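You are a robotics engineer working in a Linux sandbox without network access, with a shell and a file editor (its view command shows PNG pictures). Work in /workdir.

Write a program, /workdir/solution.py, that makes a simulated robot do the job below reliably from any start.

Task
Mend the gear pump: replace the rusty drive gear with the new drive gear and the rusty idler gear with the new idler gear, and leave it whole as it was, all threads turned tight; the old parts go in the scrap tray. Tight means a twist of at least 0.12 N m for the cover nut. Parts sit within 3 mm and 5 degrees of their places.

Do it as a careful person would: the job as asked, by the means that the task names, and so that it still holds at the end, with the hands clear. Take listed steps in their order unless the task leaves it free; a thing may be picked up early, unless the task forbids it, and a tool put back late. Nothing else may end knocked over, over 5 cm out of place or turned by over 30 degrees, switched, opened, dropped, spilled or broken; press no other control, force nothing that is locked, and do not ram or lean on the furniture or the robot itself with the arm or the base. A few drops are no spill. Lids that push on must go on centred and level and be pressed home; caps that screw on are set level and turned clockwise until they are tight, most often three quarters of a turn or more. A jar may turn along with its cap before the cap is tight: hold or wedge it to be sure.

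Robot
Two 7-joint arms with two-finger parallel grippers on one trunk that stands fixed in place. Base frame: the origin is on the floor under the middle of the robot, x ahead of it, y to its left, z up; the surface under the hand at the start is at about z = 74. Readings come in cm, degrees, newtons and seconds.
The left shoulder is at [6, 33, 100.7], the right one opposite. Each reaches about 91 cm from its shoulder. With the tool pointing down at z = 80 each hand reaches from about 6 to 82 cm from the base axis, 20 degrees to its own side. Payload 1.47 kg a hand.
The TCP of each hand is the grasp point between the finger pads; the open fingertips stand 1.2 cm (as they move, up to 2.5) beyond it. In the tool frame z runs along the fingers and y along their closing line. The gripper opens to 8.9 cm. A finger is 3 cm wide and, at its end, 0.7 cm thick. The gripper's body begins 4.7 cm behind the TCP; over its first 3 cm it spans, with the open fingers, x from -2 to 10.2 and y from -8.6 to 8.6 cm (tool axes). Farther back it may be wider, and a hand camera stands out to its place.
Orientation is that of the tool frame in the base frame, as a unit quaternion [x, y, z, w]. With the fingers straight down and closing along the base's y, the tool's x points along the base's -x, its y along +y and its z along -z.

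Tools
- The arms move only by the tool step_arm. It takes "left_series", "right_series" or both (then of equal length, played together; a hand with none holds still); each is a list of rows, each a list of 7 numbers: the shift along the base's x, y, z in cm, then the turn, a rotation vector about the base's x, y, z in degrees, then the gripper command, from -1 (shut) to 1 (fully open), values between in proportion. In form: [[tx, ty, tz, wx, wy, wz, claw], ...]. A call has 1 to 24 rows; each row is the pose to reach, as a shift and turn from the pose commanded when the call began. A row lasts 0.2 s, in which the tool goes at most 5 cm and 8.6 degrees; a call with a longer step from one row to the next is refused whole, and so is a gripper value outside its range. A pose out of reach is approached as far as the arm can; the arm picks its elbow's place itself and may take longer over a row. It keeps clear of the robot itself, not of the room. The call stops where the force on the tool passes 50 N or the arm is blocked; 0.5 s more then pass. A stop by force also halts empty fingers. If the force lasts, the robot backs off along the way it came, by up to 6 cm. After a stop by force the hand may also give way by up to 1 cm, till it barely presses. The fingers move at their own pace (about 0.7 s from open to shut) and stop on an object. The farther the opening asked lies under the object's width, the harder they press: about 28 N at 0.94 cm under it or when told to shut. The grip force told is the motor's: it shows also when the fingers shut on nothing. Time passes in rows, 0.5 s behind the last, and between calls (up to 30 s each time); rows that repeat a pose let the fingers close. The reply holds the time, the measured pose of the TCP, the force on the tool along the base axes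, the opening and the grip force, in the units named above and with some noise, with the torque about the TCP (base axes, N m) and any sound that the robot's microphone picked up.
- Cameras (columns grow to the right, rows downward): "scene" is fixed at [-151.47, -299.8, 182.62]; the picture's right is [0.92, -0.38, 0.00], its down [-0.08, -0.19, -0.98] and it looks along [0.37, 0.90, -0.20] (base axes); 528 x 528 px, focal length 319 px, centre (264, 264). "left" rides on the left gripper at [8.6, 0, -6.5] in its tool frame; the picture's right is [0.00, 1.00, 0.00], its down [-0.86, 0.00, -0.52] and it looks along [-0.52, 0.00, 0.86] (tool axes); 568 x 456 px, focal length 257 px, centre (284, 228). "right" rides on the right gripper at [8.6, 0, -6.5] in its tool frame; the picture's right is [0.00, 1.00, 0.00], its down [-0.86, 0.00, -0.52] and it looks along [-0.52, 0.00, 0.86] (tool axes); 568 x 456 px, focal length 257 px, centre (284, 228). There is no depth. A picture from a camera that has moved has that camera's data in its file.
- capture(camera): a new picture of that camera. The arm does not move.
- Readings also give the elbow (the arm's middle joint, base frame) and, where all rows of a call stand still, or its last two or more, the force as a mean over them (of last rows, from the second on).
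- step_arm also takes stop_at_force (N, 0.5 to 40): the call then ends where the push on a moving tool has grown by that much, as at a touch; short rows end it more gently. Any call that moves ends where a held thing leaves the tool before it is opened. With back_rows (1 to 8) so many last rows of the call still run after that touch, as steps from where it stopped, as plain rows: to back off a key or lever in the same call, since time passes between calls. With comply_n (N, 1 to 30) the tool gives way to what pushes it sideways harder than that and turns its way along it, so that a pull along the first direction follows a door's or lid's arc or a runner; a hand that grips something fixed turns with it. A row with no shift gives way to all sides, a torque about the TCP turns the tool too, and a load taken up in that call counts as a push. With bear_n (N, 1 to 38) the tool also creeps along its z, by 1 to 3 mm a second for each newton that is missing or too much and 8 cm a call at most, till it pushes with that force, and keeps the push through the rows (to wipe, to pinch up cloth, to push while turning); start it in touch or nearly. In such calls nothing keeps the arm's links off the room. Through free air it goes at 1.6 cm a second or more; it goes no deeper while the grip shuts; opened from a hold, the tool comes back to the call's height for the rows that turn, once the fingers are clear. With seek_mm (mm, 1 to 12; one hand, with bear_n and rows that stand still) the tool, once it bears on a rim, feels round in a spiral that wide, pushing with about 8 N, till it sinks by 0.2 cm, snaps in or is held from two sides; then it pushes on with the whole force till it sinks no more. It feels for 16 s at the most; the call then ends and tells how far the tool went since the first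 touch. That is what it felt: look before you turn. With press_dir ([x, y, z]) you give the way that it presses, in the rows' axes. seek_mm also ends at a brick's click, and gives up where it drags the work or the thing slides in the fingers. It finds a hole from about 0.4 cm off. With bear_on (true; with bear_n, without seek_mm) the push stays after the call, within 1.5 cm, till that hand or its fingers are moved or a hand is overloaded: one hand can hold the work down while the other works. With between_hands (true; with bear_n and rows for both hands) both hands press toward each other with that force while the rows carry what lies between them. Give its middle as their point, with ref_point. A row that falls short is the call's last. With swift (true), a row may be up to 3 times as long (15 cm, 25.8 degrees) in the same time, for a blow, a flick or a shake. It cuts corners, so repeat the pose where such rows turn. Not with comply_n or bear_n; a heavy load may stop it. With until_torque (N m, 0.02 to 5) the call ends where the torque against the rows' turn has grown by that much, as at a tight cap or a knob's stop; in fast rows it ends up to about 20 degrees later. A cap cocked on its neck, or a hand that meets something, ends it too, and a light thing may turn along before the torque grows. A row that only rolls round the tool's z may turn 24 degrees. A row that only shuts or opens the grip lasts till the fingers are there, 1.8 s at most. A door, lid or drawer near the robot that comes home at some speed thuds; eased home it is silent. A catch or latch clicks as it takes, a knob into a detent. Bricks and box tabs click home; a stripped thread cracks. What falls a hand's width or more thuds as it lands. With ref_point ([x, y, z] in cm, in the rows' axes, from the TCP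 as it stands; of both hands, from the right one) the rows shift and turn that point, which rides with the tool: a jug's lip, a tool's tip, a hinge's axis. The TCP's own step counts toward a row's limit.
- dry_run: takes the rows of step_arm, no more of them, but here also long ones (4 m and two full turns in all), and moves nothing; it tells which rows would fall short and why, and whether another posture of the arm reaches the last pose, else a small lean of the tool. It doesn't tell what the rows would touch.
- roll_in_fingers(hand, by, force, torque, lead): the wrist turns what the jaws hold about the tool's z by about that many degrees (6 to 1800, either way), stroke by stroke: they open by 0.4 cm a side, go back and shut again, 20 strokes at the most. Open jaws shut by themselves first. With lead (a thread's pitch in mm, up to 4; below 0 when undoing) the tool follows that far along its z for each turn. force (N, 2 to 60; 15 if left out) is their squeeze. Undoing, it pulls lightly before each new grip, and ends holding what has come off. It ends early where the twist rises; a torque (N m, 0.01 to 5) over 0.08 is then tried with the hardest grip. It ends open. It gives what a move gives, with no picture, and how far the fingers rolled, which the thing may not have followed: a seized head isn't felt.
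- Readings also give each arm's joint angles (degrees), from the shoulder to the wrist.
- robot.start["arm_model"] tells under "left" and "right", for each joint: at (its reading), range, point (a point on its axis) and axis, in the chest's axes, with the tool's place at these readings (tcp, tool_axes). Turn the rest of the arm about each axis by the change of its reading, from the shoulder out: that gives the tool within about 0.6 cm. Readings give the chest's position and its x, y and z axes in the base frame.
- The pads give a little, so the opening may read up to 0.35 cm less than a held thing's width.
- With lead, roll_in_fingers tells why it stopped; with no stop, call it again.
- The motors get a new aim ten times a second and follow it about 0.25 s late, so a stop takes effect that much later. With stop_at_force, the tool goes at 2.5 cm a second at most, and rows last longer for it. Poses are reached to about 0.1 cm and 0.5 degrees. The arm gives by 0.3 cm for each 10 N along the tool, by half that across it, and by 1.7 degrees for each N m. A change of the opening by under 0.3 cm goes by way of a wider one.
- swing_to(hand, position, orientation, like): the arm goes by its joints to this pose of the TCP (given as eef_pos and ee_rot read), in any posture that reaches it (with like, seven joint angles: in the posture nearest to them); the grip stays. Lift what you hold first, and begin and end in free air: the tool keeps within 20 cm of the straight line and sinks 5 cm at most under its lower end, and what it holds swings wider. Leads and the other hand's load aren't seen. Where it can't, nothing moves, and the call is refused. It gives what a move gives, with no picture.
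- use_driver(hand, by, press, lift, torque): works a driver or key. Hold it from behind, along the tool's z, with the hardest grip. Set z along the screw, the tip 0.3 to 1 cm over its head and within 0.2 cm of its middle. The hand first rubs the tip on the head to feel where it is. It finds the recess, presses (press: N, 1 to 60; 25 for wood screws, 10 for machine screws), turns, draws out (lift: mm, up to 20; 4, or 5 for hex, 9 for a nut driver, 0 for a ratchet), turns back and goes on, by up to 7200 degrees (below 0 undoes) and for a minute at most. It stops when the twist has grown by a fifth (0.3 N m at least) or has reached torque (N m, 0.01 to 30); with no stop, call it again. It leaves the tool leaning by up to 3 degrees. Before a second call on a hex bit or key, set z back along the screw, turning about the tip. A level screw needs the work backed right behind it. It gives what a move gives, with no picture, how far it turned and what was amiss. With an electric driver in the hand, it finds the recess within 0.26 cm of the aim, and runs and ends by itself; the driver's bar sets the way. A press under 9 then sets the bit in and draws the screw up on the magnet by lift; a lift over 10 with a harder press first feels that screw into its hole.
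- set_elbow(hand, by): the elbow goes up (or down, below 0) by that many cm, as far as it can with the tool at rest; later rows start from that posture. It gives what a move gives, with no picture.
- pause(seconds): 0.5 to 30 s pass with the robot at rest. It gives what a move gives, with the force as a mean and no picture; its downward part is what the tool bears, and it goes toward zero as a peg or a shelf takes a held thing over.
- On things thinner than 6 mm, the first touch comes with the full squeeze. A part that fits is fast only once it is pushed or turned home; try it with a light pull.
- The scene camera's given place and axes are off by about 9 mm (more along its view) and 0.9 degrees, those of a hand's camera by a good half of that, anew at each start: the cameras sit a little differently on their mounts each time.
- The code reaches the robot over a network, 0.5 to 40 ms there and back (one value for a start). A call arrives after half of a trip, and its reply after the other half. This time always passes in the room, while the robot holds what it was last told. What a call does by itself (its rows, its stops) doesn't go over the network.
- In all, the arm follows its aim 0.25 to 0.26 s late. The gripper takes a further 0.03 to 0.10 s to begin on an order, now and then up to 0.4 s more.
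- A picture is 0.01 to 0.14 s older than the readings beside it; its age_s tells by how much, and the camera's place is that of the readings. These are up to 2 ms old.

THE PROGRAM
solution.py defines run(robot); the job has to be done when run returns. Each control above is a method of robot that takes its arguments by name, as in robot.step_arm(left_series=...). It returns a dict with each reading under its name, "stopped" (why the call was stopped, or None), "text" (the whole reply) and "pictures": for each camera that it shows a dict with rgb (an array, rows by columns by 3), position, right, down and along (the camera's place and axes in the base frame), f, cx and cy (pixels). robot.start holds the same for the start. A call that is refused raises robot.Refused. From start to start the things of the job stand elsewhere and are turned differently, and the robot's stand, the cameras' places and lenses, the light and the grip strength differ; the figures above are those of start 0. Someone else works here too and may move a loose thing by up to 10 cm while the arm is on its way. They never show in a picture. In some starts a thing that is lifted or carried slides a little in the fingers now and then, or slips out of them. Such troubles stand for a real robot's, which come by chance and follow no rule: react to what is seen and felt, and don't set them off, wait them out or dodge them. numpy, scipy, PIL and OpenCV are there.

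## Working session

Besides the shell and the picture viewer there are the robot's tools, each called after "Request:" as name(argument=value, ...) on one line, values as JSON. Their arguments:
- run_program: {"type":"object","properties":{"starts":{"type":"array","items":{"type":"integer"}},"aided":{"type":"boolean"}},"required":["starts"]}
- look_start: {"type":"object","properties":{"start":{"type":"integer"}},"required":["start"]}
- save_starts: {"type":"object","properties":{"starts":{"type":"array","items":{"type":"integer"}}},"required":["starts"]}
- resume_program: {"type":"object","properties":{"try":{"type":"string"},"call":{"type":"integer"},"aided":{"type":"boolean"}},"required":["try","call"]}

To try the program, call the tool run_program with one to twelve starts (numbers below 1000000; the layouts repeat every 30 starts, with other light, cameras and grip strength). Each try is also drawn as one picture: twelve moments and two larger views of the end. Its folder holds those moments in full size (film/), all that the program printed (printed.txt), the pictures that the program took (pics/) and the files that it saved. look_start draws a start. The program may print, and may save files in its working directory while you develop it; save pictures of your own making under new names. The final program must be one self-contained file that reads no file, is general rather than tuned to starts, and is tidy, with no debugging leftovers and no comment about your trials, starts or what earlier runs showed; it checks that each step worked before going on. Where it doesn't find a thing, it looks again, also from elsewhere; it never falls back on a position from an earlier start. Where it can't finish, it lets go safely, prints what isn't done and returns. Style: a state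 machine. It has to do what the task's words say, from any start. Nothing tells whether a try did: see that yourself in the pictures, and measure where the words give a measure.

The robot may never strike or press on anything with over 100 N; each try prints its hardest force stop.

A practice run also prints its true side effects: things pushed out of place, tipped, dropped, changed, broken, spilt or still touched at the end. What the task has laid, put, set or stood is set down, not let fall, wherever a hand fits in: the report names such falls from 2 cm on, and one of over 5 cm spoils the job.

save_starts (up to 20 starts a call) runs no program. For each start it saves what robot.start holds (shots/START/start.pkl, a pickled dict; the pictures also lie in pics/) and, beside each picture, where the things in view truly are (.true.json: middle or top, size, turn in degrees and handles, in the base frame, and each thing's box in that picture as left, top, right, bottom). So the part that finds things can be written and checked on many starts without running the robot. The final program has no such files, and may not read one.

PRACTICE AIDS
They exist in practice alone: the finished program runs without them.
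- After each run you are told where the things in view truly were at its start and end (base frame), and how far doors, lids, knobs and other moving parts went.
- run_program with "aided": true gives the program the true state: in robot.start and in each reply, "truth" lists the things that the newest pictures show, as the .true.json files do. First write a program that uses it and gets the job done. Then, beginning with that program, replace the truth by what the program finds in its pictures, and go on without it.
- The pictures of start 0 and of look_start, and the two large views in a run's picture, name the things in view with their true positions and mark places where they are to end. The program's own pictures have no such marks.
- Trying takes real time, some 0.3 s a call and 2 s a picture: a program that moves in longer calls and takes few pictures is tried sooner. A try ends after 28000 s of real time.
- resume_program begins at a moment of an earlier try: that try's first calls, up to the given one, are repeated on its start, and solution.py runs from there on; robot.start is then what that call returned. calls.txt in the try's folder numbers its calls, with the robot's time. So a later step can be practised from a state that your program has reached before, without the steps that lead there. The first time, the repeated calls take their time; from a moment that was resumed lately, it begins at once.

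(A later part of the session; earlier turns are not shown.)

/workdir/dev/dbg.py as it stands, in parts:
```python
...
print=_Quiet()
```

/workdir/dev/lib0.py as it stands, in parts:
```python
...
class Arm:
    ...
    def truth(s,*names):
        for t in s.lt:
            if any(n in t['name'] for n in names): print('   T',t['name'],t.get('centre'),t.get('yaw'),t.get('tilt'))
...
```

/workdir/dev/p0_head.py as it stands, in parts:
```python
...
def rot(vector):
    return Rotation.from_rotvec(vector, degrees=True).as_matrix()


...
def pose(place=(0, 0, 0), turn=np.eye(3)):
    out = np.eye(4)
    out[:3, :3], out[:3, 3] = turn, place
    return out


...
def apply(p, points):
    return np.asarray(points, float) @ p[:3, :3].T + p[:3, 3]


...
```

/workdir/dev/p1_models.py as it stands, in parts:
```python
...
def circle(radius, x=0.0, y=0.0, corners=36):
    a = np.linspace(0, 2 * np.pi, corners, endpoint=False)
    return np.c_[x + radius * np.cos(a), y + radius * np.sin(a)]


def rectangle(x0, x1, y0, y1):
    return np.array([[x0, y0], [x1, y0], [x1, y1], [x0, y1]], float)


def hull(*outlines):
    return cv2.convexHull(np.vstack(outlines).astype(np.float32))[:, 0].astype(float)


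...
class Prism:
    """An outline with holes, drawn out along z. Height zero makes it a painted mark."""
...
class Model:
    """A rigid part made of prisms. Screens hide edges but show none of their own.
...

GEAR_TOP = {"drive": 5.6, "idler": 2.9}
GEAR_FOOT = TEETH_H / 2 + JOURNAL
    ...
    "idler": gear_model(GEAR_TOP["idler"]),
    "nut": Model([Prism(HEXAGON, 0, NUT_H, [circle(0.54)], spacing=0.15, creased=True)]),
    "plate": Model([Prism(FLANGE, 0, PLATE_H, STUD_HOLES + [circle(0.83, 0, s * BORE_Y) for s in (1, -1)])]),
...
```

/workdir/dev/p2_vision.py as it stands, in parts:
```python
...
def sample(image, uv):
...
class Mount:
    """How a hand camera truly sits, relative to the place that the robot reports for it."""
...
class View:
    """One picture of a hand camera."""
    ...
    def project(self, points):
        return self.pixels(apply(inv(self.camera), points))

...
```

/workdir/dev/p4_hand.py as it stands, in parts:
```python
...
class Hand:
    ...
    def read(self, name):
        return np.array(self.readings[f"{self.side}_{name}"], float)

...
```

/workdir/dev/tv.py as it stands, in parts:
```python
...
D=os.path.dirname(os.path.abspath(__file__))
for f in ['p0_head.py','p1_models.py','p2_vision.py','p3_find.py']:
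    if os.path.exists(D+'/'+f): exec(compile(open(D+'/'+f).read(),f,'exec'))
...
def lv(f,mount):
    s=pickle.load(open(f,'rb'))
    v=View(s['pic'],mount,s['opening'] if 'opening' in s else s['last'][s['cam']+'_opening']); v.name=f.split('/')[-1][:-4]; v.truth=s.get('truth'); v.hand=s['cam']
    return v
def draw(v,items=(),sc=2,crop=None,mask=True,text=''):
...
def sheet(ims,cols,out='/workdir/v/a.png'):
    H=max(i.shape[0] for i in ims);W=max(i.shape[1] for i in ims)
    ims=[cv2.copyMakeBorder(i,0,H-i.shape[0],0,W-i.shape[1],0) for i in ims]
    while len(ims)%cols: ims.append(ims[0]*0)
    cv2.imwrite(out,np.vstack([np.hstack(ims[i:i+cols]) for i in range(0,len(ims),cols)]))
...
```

```bash
cd /workdir/dev; cat ../runs/009_start27/log.txt | sed 's/ F \[.*op / op /' | cut -c1-260; python3 - <<'E'
from tv import *
sheet([draw(lv(f'../runs/009_start27/h{i}.pkl',Mount()),sc=0.9,mask=False) for i in range(6)],3)
E
```

```text
start t0.0 rt0 l [ 36.9   13.06 110.05] yaw 0.0 lean [0. 0.] op 8.88 0.1 j [  61  -23  -22  116   -8   86 -139] 
elbow t0.8 rt1 l [ 36.91  13.05 110.05] yaw 0.0 lean [0. 0.] op 8.88 0.1 j [  61  -23  -22  116   -8   86 -139] 
time: 0.8
left_eef_pos: [36.91, 13.05, 110.05]
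left_ee_rot: [0.0, 1.0, 0.0, 0.0]
left_contact_force: [0.5, -0.9, -0.8]
left_wrist_torque: [-0.01, 0.04, -0.01]
left_opening: 8.88
left_gripper_force: 0.
start t0.8 rt1 r [ 42.03 -19.46 106.73] yaw 0.0 lean [ 0.  -0.1] op 8.87 0.1 j [  81  -30  -47  118  -22   84 -139] 
elbow t2.0 rt2 r [ 42.03 -19.43 106.73] yaw 0.0 lean [ 0.  -0.1] op 8.87 0.1 j [  61  -23  -33  119  -12   81 -148] 
time: 2.0
left_eef_pos: [36.91, 13.07, 110.05]
left_ee_rot: [-0.001, 1.0, 0.0, 0.0]
left_contact_force: [-0.2, 0.6, -0.2]
left_wrist_torque: [0.0, 0.0, -0.01]
left_opening: 8.88
left_gripper_force: 0.
park t5.1 rt4 r [ 45.13 -44.94 104.81] yaw -100.2 lean [-0.1 -0.1] op 8.87 0.0 j [ 30 -19 -40 118 -12  77 -86] 
 t7.9 rt7 l [61.14  8.35 93.29] yaw 60.0 lean [-0.2 -0.1] op 8.88 0.1 j [  48   31  -31   85   16   68 -106] 
 t11.6 rt9 l [60.89  8.65 92.76] yaw 150.0 lean [-0.2  0.1] op 8.88 0.0 j [ 58  35 -46  86  27  70 -22] 
   cam [68.39  4.33 99.29] [-0.4488  0.2548 -0.8566] 0.017
   cam [68.39  4.34 99.29] [-0.4487  0.2549 -0.8565] 0.033
   cam [68.39  4.34 99.29] [-0.4487  0.2549 -0.8565] 0.036
   cam [68.39  4.34 99.29] [-0.4487  0.255  -0.8565] 0.028
 t18.6 rt20 l [60.96  8.6  93.03] yaw 60.0 lean [ 0.2 -0.1] op 8.88 0.0 j [  46   30  -29   86   15   68 -105] 
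   cam [56.62  1.03 99.53] [ 0.2609  0.4499 -0.8541] 0.02
   cam [56.64  0.99 99.52] [ 0.2604  0.4509 -0.8537] 0.012
   cam [56.64  0.99 99.53] [ 0.2604  0.4508 -0.8537] 0.028
   cam [56.64  0.99 99.53] [ 0.2604  0.4508 -0.8537] 0.021
 t24.4 rt31 l [40.8  23.55 85.59] yaw 99.7 lean [-0.2 -0.3] op 8.88 0.0 j [ 53 -14 -38 148 -12  43 -56] 
   cam [42.22 15.06 92.12] [-0.0839  0.5062 -0.8583] 0.017
   cam [42.34 15.03 92.2 ] [-0.0885  0.5054 -0.8583] 0.043
   cam [42.34 15.03 92.19] [-0.0885  0.5056 -0.8583] 0.025
   cam [42.34 15.03 92.19] [-0.0885  0.5055 -0.8583] 0.018
elbow t29.4 rt40 l [40.83 23.53 85.65] yaw 100.2 lean [-0.1 -0.2] op 8.88 0.0 j [ 53 -14 -38 148 -12  43 -56] 
 t31.9 rt43 l [ 55.76 -16.78  89.23] yaw 100.0 lean [0.2 0. ] op 8.88 0.1 j [ 52  60 -20  39  17  82 -40] 
elbow t32.7 rt44 l [ 55.78 -16.78  89.2 ] yaw 99.8 lean [-0.2 -0. ] op 8.88 0.0 j [ 52  60 -20  40  17  82 -41] 
 t36.3 rt48 l [ 45.55  45.35 105.24] yaw 99.8 lean [0. 0.] op 8.88 0.1 j [ 43 -22 -51 116 -17  79 -82] 
 t39.0 rt50 r [58.82  0.51 93.09] yaw -100.1 lean [-0.2  0. ] op 8.87 0.1 j [ 46  34 -19  78  11  70 -54] 
elbow t39.8 rt52 r [58.77  0.46 93.02] yaw -100.1 lean [0. 0.] op 8.87 0.0 j [ 46  34 -19  78  11  70 -54] 
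 t42.9 rt54 r [59.1   0.54 93.21] yaw -29.8 lean [ 0.1 -0. ] op 8.87 0.1 j [  37   33   -7   77    4   70 -120] 
 t45.1 rt56 r [58.95  0.56 93.06] yaw -200.1 lean [ 0.3 -0.2] op 8.87 0.0 j [ 58  38 -36  77  23  72  40] 
time: 48.6 left_eef_pos: [45.51, 45.34, 105.2] left_ee_rot: [0.765, -0.644, -0.003, -0.001] left_contact_force: [0.0, -0.4, 0.6] left_wrist_torque: [0
swing t48.6 rt61 r [ 50.03 -15.07  99.98] yaw -90.2 lean [ 0.1 -0.1] op 8.87 0.0 j [ 26   0  -4 112   0  68 -68] 
time: 51.0 left_eef_pos: [49.99, 19.98, 100.05] left_ee_rot: [0.709, -0.705, 0.001, -0.001] left_contact_force: [0.9, -0.1, -0.2] left_wrist_torque: [
swing t51.0 rt63 l [ 49.99  19.98 100.05] yaw 90.3 lean [ 0.  -0.2] op 8.88 0.0 j [ 21  -3  -4 115   0  68 -73] 
giver t52.8 rt65 r [47.99 -3.03 96.18] yaw -90.0 lean [44.6  0.1] op 8.87 0.1 j [  27    1   -5  127   58   50 -106] 
taker perp 10 t56.6 rt69 l [ 48.03   4.32 102.95] yaw 179.6 lean [-45.   0.] op 8.88 0.0 j [ 21  -5  -2 123  52  58  -9] 
[47.99 -3.06 96.13] time: 57.9 left_eef_pos: [48.03, 4.32, 102.96] left_ee_rot: [0.924, -0.003, 0.001, 0.383] left_contact_force: [-0.1, 0.6, 0.2] left_mean force: [0.03, -0.03, -0.1] left_wrist_torque: [0.03, 0.01, -0.0
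taker perp 6 t59.1 rt72 l [ 48.04   1.27 100.36] yaw 180.0 lean [-45.  -0.] op 2.58 0.0 j [ 23  -1   0 123  55  52 -10] 
[48.   -3.07 96.14] time: 59.1 left_eef_pos: [48.04, 1.27, 100.36] left_ee_rot: [0.924, 0.0, 0.0, 0.383] left_contact_force: [-0.5, -0.1, 0.1] left_wrist_torque: [0.0, 0.0, 0.0] left_opening: 2.58 left_gripper_force: 0.0
taker perp 4.5 t59.9 rt73 l [48.04  0.19 99.03] yaw 179.9 lean [-45.   0.] op 2.58 0.0 j [ 24   0   1 123  57  50 -11] 
[47.98 -3.06 96.14] time: 59.9 left_eef_pos: [48.04, 0.19, 99.03] left_ee_rot: [0.924, -0.001, 0.0, 0.383] left_contact_force: [0.7, -0.1, 0.3] left_wrist_torque: [-0.01, -0.02, -0.01] left_opening: 2.58 left_gripper_for
taker perp 3.7 t60.6 rt74 l [47.9  -0.43 98.66] yaw 179.9 lean [-45.   0.] op 2.58 0.0 j [ 25   1   2 123  57  49 -11] 
[47.99 -3.06 96.14] time: 60.6 left_eef_pos: [47.9, -0.43, 98.66] left_ee_rot: [0.924, -0.001, 0.0, 0.383] left_contact_force: [0.1, 0.0, -0.1] left_wrist_torque: [-0.02, 0.0, -0.03] left_opening: 2.58 left_gripper_force
 t61.5 rt77 l [ 47.82   3.98 103.02] yaw 180.4 lean [-44.9  -0.3] op 2.58 0.0 j [ 21  -5  -1 123  52  57  -8] 
taker par 10 t64.2 rt79 l [ 48.05   4.15 103.01] yaw 265.0 lean [-45.1  -0. ] op 2.58 0.1 j [ 18  -5   1 123  52  58  77] 
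taker par 6 t64.9 rt81 l [ 48.27   1.22 100.07] yaw 265.0 lean [-45.1  -0. ] op 2.58 0.1 j [ 21  -1   3 123  56  52  75] 
taker par 4.5 t65.7 rt82 l [47.82  0.19 99.05] yaw 265.1 lean [-45.1  -0.1] op 2.58 0.2 j [ 21   0   4 124  57  50  74] 
taker par 3.7 t66.4 rt83 l [47.98 -0.32 98.77] yaw 264.8 lean [-44.7  -0.1] op 2.61 0.2 j [ 22   1   4 123  56  49  75] 
 t69.1 rt88 l [ 48.06   6.99 105.84] yaw 180.0 lean [-45.1  -0.2] op 2.55 0.2 j [ 18  -8  -2 121  50  63  -7] 
giver flipped t71.4 rt90 r [47.88 -2.83 95.8 ] yaw -270.2 lean [44.8  0.2] op 4.15 0.0 j [ 26   1  -4 127  59  50  73] 
taker perp 10 t72.1 rt91 l [ 47.92   4.23 103.06] yaw 180.1 lean [-45.  -0.] op 2.55 0.1 j [ 20  -5   0 123  52  58  -8] 
taker perp 6 t72.8 rt92 l [ 47.94   1.49 100.1 ] yaw 180.0 lean [-45.    0.1] op 2.55 0.0 j [ 21  -2   2 124  55  52 -10] 
taker perp 4.5 t73.5 rt93 l [ 4.798e+01 -6.000e-02  9.908e+01] yaw 180.0 lean [-45.    0.1] op 2.55 0.1 j [ 22   0   3 123  56  50 -10] 
taker perp 3.7 t74.3 rt94 l [48.05 -0.35 98.56] yaw 180.0 lean [-45.    0.1] op 2.55 0.1 j [ 23   1   3 123  57  49 -11] 
```

View /workdir/v/a.png

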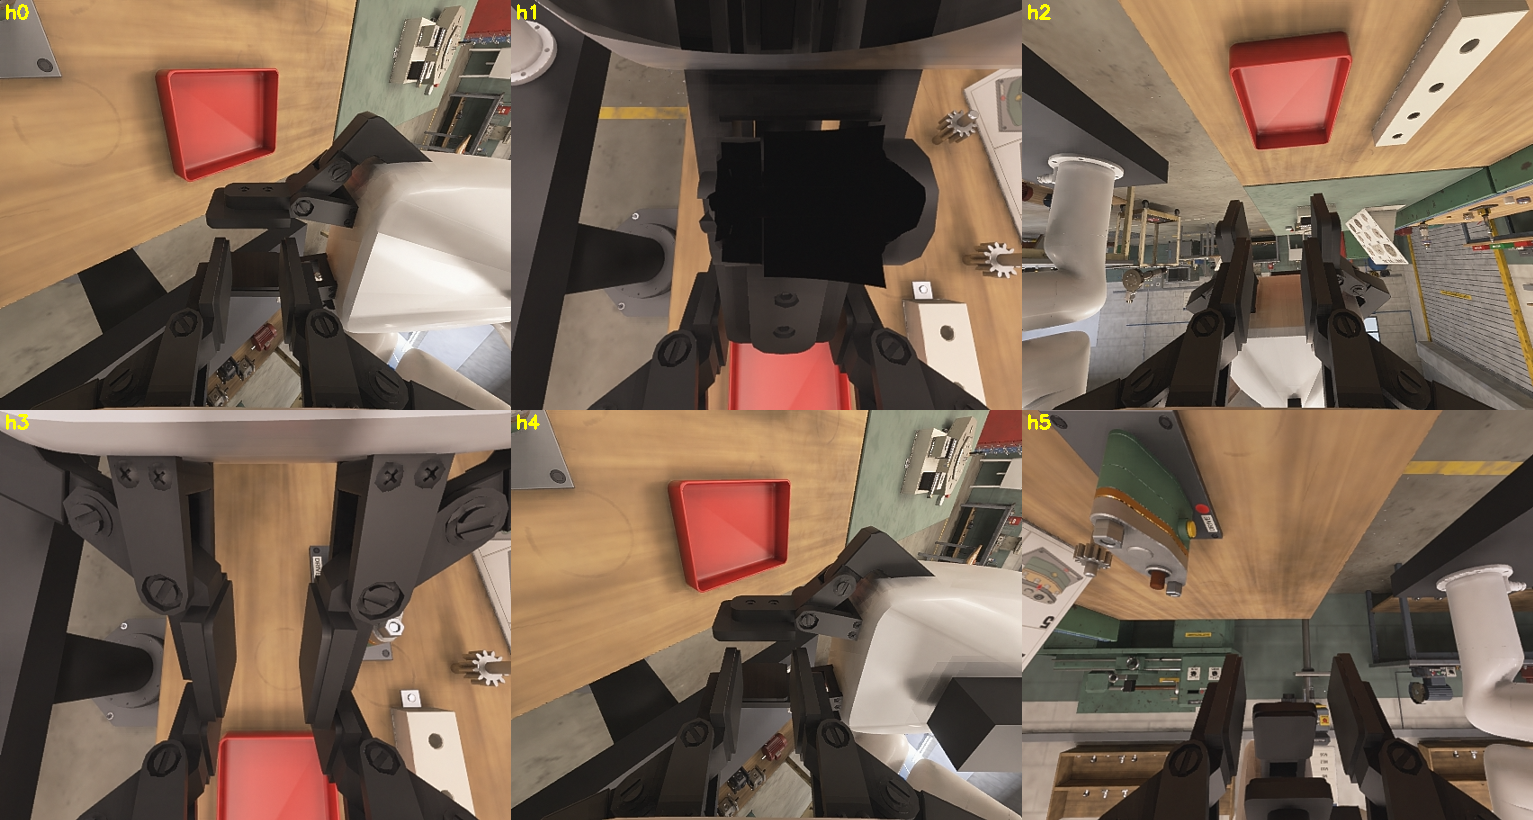

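```bash
cd /workdir/dev; cat >> tv.py <<'E'
def load(s,names=None):
    cal=pickle.load(open(D+'/cal.pkl','rb')); M={}
    for side in 'LR':
        M[side]=Mount(); M[side].error=cal[s,side]; M[side].known=True
    V={}
    for f in sorted(glob.glob(f'{D}/../runs/008_start{s}/*[0-9].pkl')):
        n=f.split('/')[-1][:-4]
        if names and n not in names: continue
        V[n]=lv(f,M[pickle.load(open(f,'rb'))['cam'][0].upper()])
    st=pickle.load(open(f'{D}/../runs/008_start{s}/start.pkl','rb'))
    for side in ('left','right'):
        v=View(st['pictures'][side],M[side[0].upper()],8.9); v.name='s'+side[0].upper(); V[v.name]=v
    T=pickle.load(open(f'{D}/../runs/008_start{s}/truth.pkl','rb'))
    return V,T
def ortho(v,frame,xr,yr,ppc=30):
    xs=np.arange(xr[0],xr[1],1/ppc); ys=np.arange(yr[0],yr[1],1/ppc)
    g=np.stack([*np.meshgrid(xs,ys,indexing='ij'),np.zeros((len(xs),len(ys)))],-1)
    im=sample(v.rgb[:,:,::-1].copy(),v.project(apply(frame,g))).copy()
    for x in range(int(np.ceil(xr[0])),int(xr[1])+1):
        for y in range(int(np.ceil(yr[0])),int(yr[1])+1):
            cv2.circle(im,(int((y-yr[0])*ppc),int((x-xr[0])*ppc)),2 if x%5==0 and y%5==0 else 1,(255,0,0) if x and y else (0,255,255),-1)
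    return im
E
python3 - <<'E'
from tv import *
V,T=load(1); print(T['scrap tray'],T['leaflet'])
c=T['scrap tray']; 
F=pose((*c['centre'][:2],77.5),rot(Z*(c['yaw']+90)))
ims=[ortho(V['R0'],F,(-8,8),(-11,11))]
F=pose((70,18.5-21,77.5)); ims.append(ortho(V['R0'],F,(-8,8),(-11,11)))
F=pose((70,18.5-21,77.5)); ims.append(ortho(V['idler1'],F,(-8,8),(-11,11)))
l=T['leaflet']; Rz=rot(Z*(l['yaw']+90))
F=pose(np.r_[l['centre'][:2],74]-Rz[:,0]*19.3/2,Rz@rot(Y*(-63)))
for n in ('sL','sR','R0'): ims.append(ortho(V[n],F,(-3,31),(-23,23),14))
sheet(ims,3)
E
```

```text
{'name': 'scrap tray', 'centre': [49.7, -7.5, 75.7], 'size': [18.0, 13.0, 3.5], 'yaw': -88.0, 'tilt': 0, 'foot_top_z': [74.0, 77.5]} {'name': 'leaflet', 'centre': [93.9, 11.4, 87.3], 'size': [42.0, 19.3, 26.5], 'yaw': -87.0, 'tilt': 0, 'foot_top_z': [74.0, 100.5]}
```

View /workdir/v/a.png

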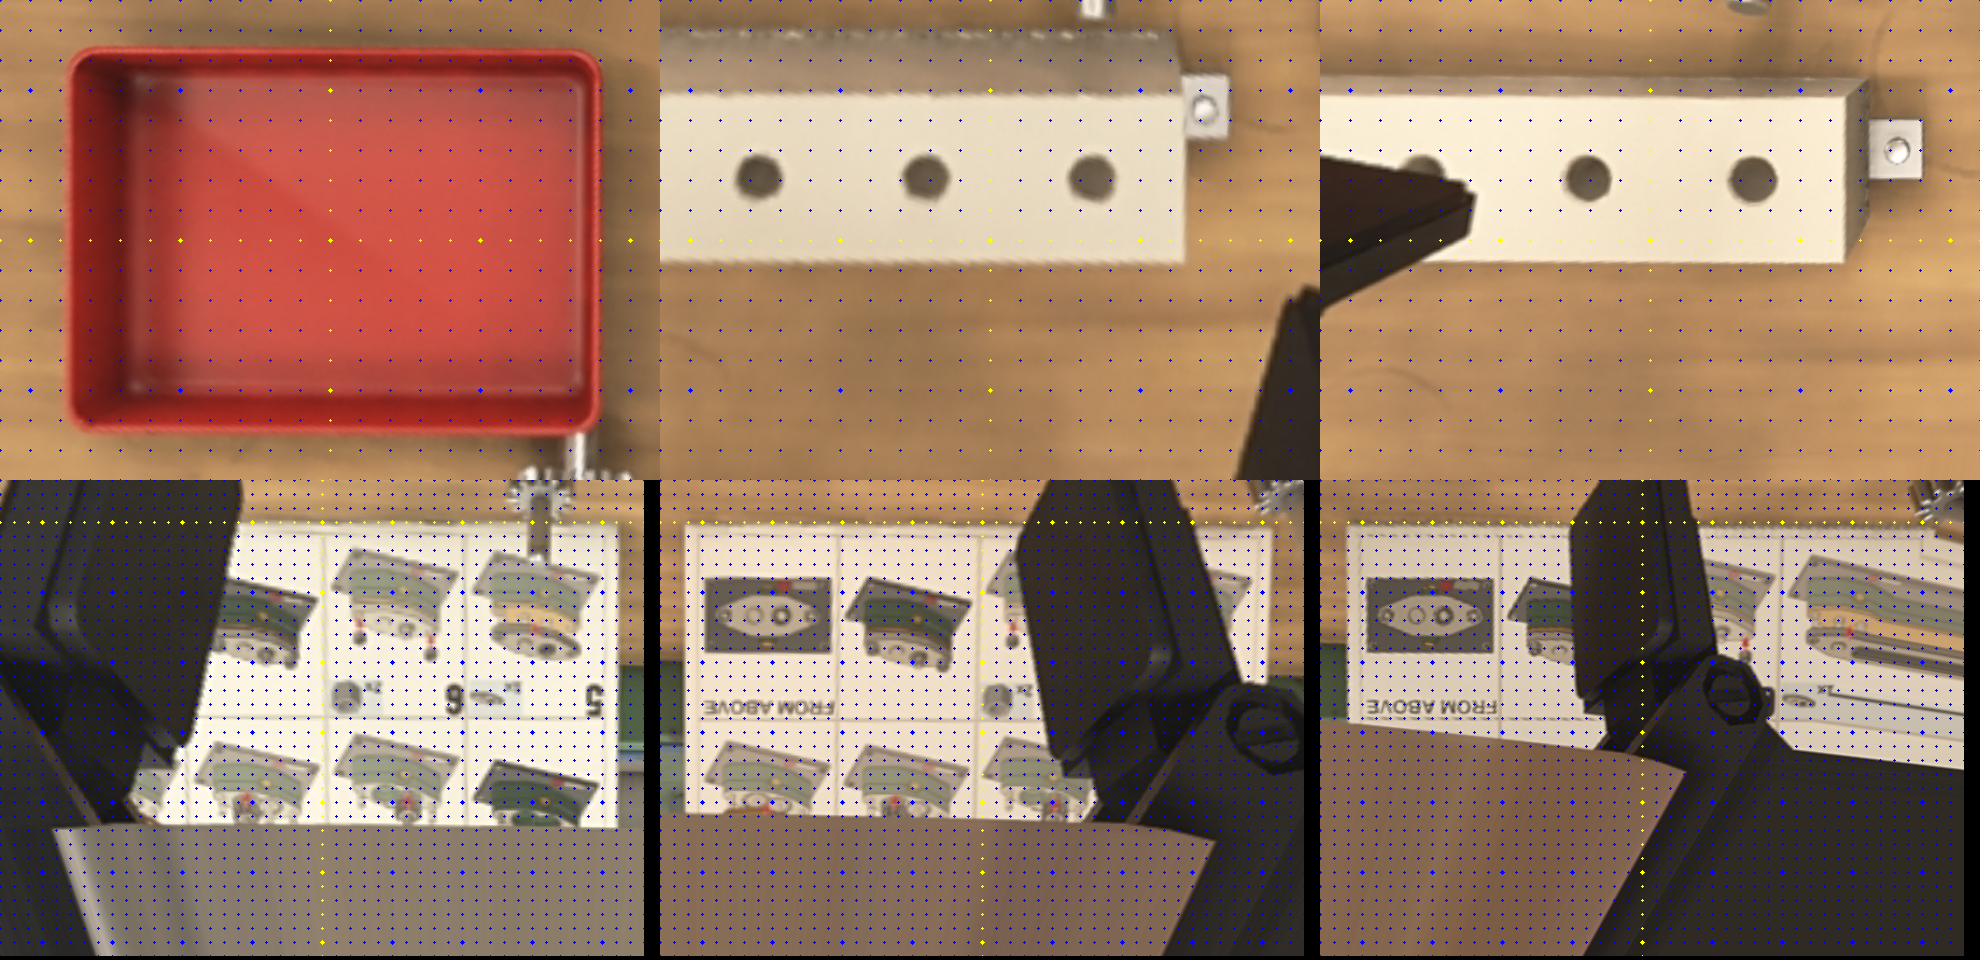

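```bash
cd /workdir/dev; python3 - <<'E'
s=open('p1_models.py').read()
s=s.replace('''GEAR_TOP = {''','''def leaflet_model():
    """The leaflet's board, with x running up from the middle of its lower edge."""
    panels = [rectangle(x0, x1, y, y + 10.1) for x0, x1 in ((0.85, 14.0), (14.0, 27.3))
              for y in (-20.2, -10.1, 0.0, 10.1)]
    marks = panels[::2] + [rectangle(4.0, 9.3, -19.8, -10.7), rectangle(0.1, 29.7, -21, 21)]
    return Model([Prism(m, 0, 0, spacing=0.8) for m in marks])


GEAR_TOP = {''')
s=s.replace('''    "nut": Model''','''    "tray": Model([Prism(hull(*(circle(1.0, x, y) for x in (-5.45, 5.45) for y in (-7.9, 7.9))), 0, 3.45,
                         spacing=0.6)]),
    "rack": Model([Prism(rectangle(-2.8, 2.8, -11.35, 11.35), 0, 3.5,
                         [circle(0.8, 0, y) for y in (-8.25, -2.75, 2.75, 8.25)], spacing=0.6, creased=True)]),
    "leaflet": leaflet_model(),
    "nut": Model''')
open('p1_models.py','w').write(s)
E
python3 - <<'E'
from tv import *
ims=[]
for s in [1,37,70,18,23,28,27,8]:
    V,T=load(s,['L0','R0','L2'])
    for n in ('sL','L0','R0'):
        v=V[n]
        lg=np.log(cv2.GaussianBlur(v.smooth,(0,0),0.8)+8); ch=np.stack([lg[...,0]-lg[...,2],lg[...,0]+lg[...,2]-2*lg[...,1]],-1)
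        sel=(v.open_sky>0)&(ch[...,0]>0.35)&(np.abs(ch[...,1])<0.3)
        ref=np.median(ch[sel],0); print(s,n,ref,np.percentile(ch[sel][:,0],[2,10,90,98]))
        im=v.rgb[:,:,::-1].copy()
        wood=(ch[...,0]>0.68*ref[0])&(np.abs(ch[...,1]-ref[1]*ch[...,0]/ref[0])<0.16)
        im[wood]=(im[wood]*0.3+np.array([150,60,0])).astype(np.uint8)
        ims.append(cv2.resize(im,None,fx=0.62,fy=0.62,interpolation=cv2.INTER_AREA))
sheet(ims,6)
E
```

```text
1 sL [ 0.555 -0.129] [0.414 0.52  0.577 0.593]
1 L0 [ 0.562 -0.127] [0.437 0.526 0.584 0.596]
1 R0 [ 0.624 -0.102] [0.409 0.583 0.647 0.661]
37 sL [ 0.623 -0.099] [0.359 0.484 0.647 0.661]
37 L0 [ 0.627 -0.105] [0.401 0.578 0.651 0.665]
37 R0 [ 0.574 -0.096] [0.409 0.529 0.599 0.619]
70 sL [ 0.516 -0.075] [0.454 0.485 0.537 0.551]
70 L0 [ 0.517 -0.074] [0.428 0.486 0.539 0.552]
70 R0 [ 0.493 -0.068] [0.39  0.455 0.518 0.541]
18 sL [ 0.611 -0.092] [0.414 0.58  0.634 0.65 ]
18 L0 [ 0.62  -0.091] [0.43  0.587 0.642 0.655]
18 R0 [ 0.616 -0.097] [0.396 0.578 0.64  0.682]
23 sL [ 0.556 -0.122] [0.438 0.521 0.579 0.595]
23 L0 [ 0.56  -0.123] [0.433 0.521 0.584 0.598]
23 R0 [ 0.619 -0.119] [0.397 0.572 0.643 0.663]
28 sL [ 0.604 -0.132] [0.453 0.57  0.626 0.638]
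28 L0 [ 0.608 -0.135] [0.434 0.57  0.632 0.646]
28 R0 [ 0.612 -0.106] [0.397 0.552 0.635 0.653]
27 sL [ 0.586 -0.098] [0.383 0.556 0.612 0.629]
27 L0 [ 0.6   -0.093] [0.456 0.57  0.623 0.636]
27 R0 [ 0.582 -0.05 ] [0.426 0.551 0.607 0.626]
8 sL [ 0.598 -0.107] [0.369 0.552 0.62  0.637]
8 L0 [ 0.604 -0.107] [0.407 0.57  0.626 0.639]
8 R0 [ 0.632 -0.093] [0.38  0.584 0.656 0.681]
```

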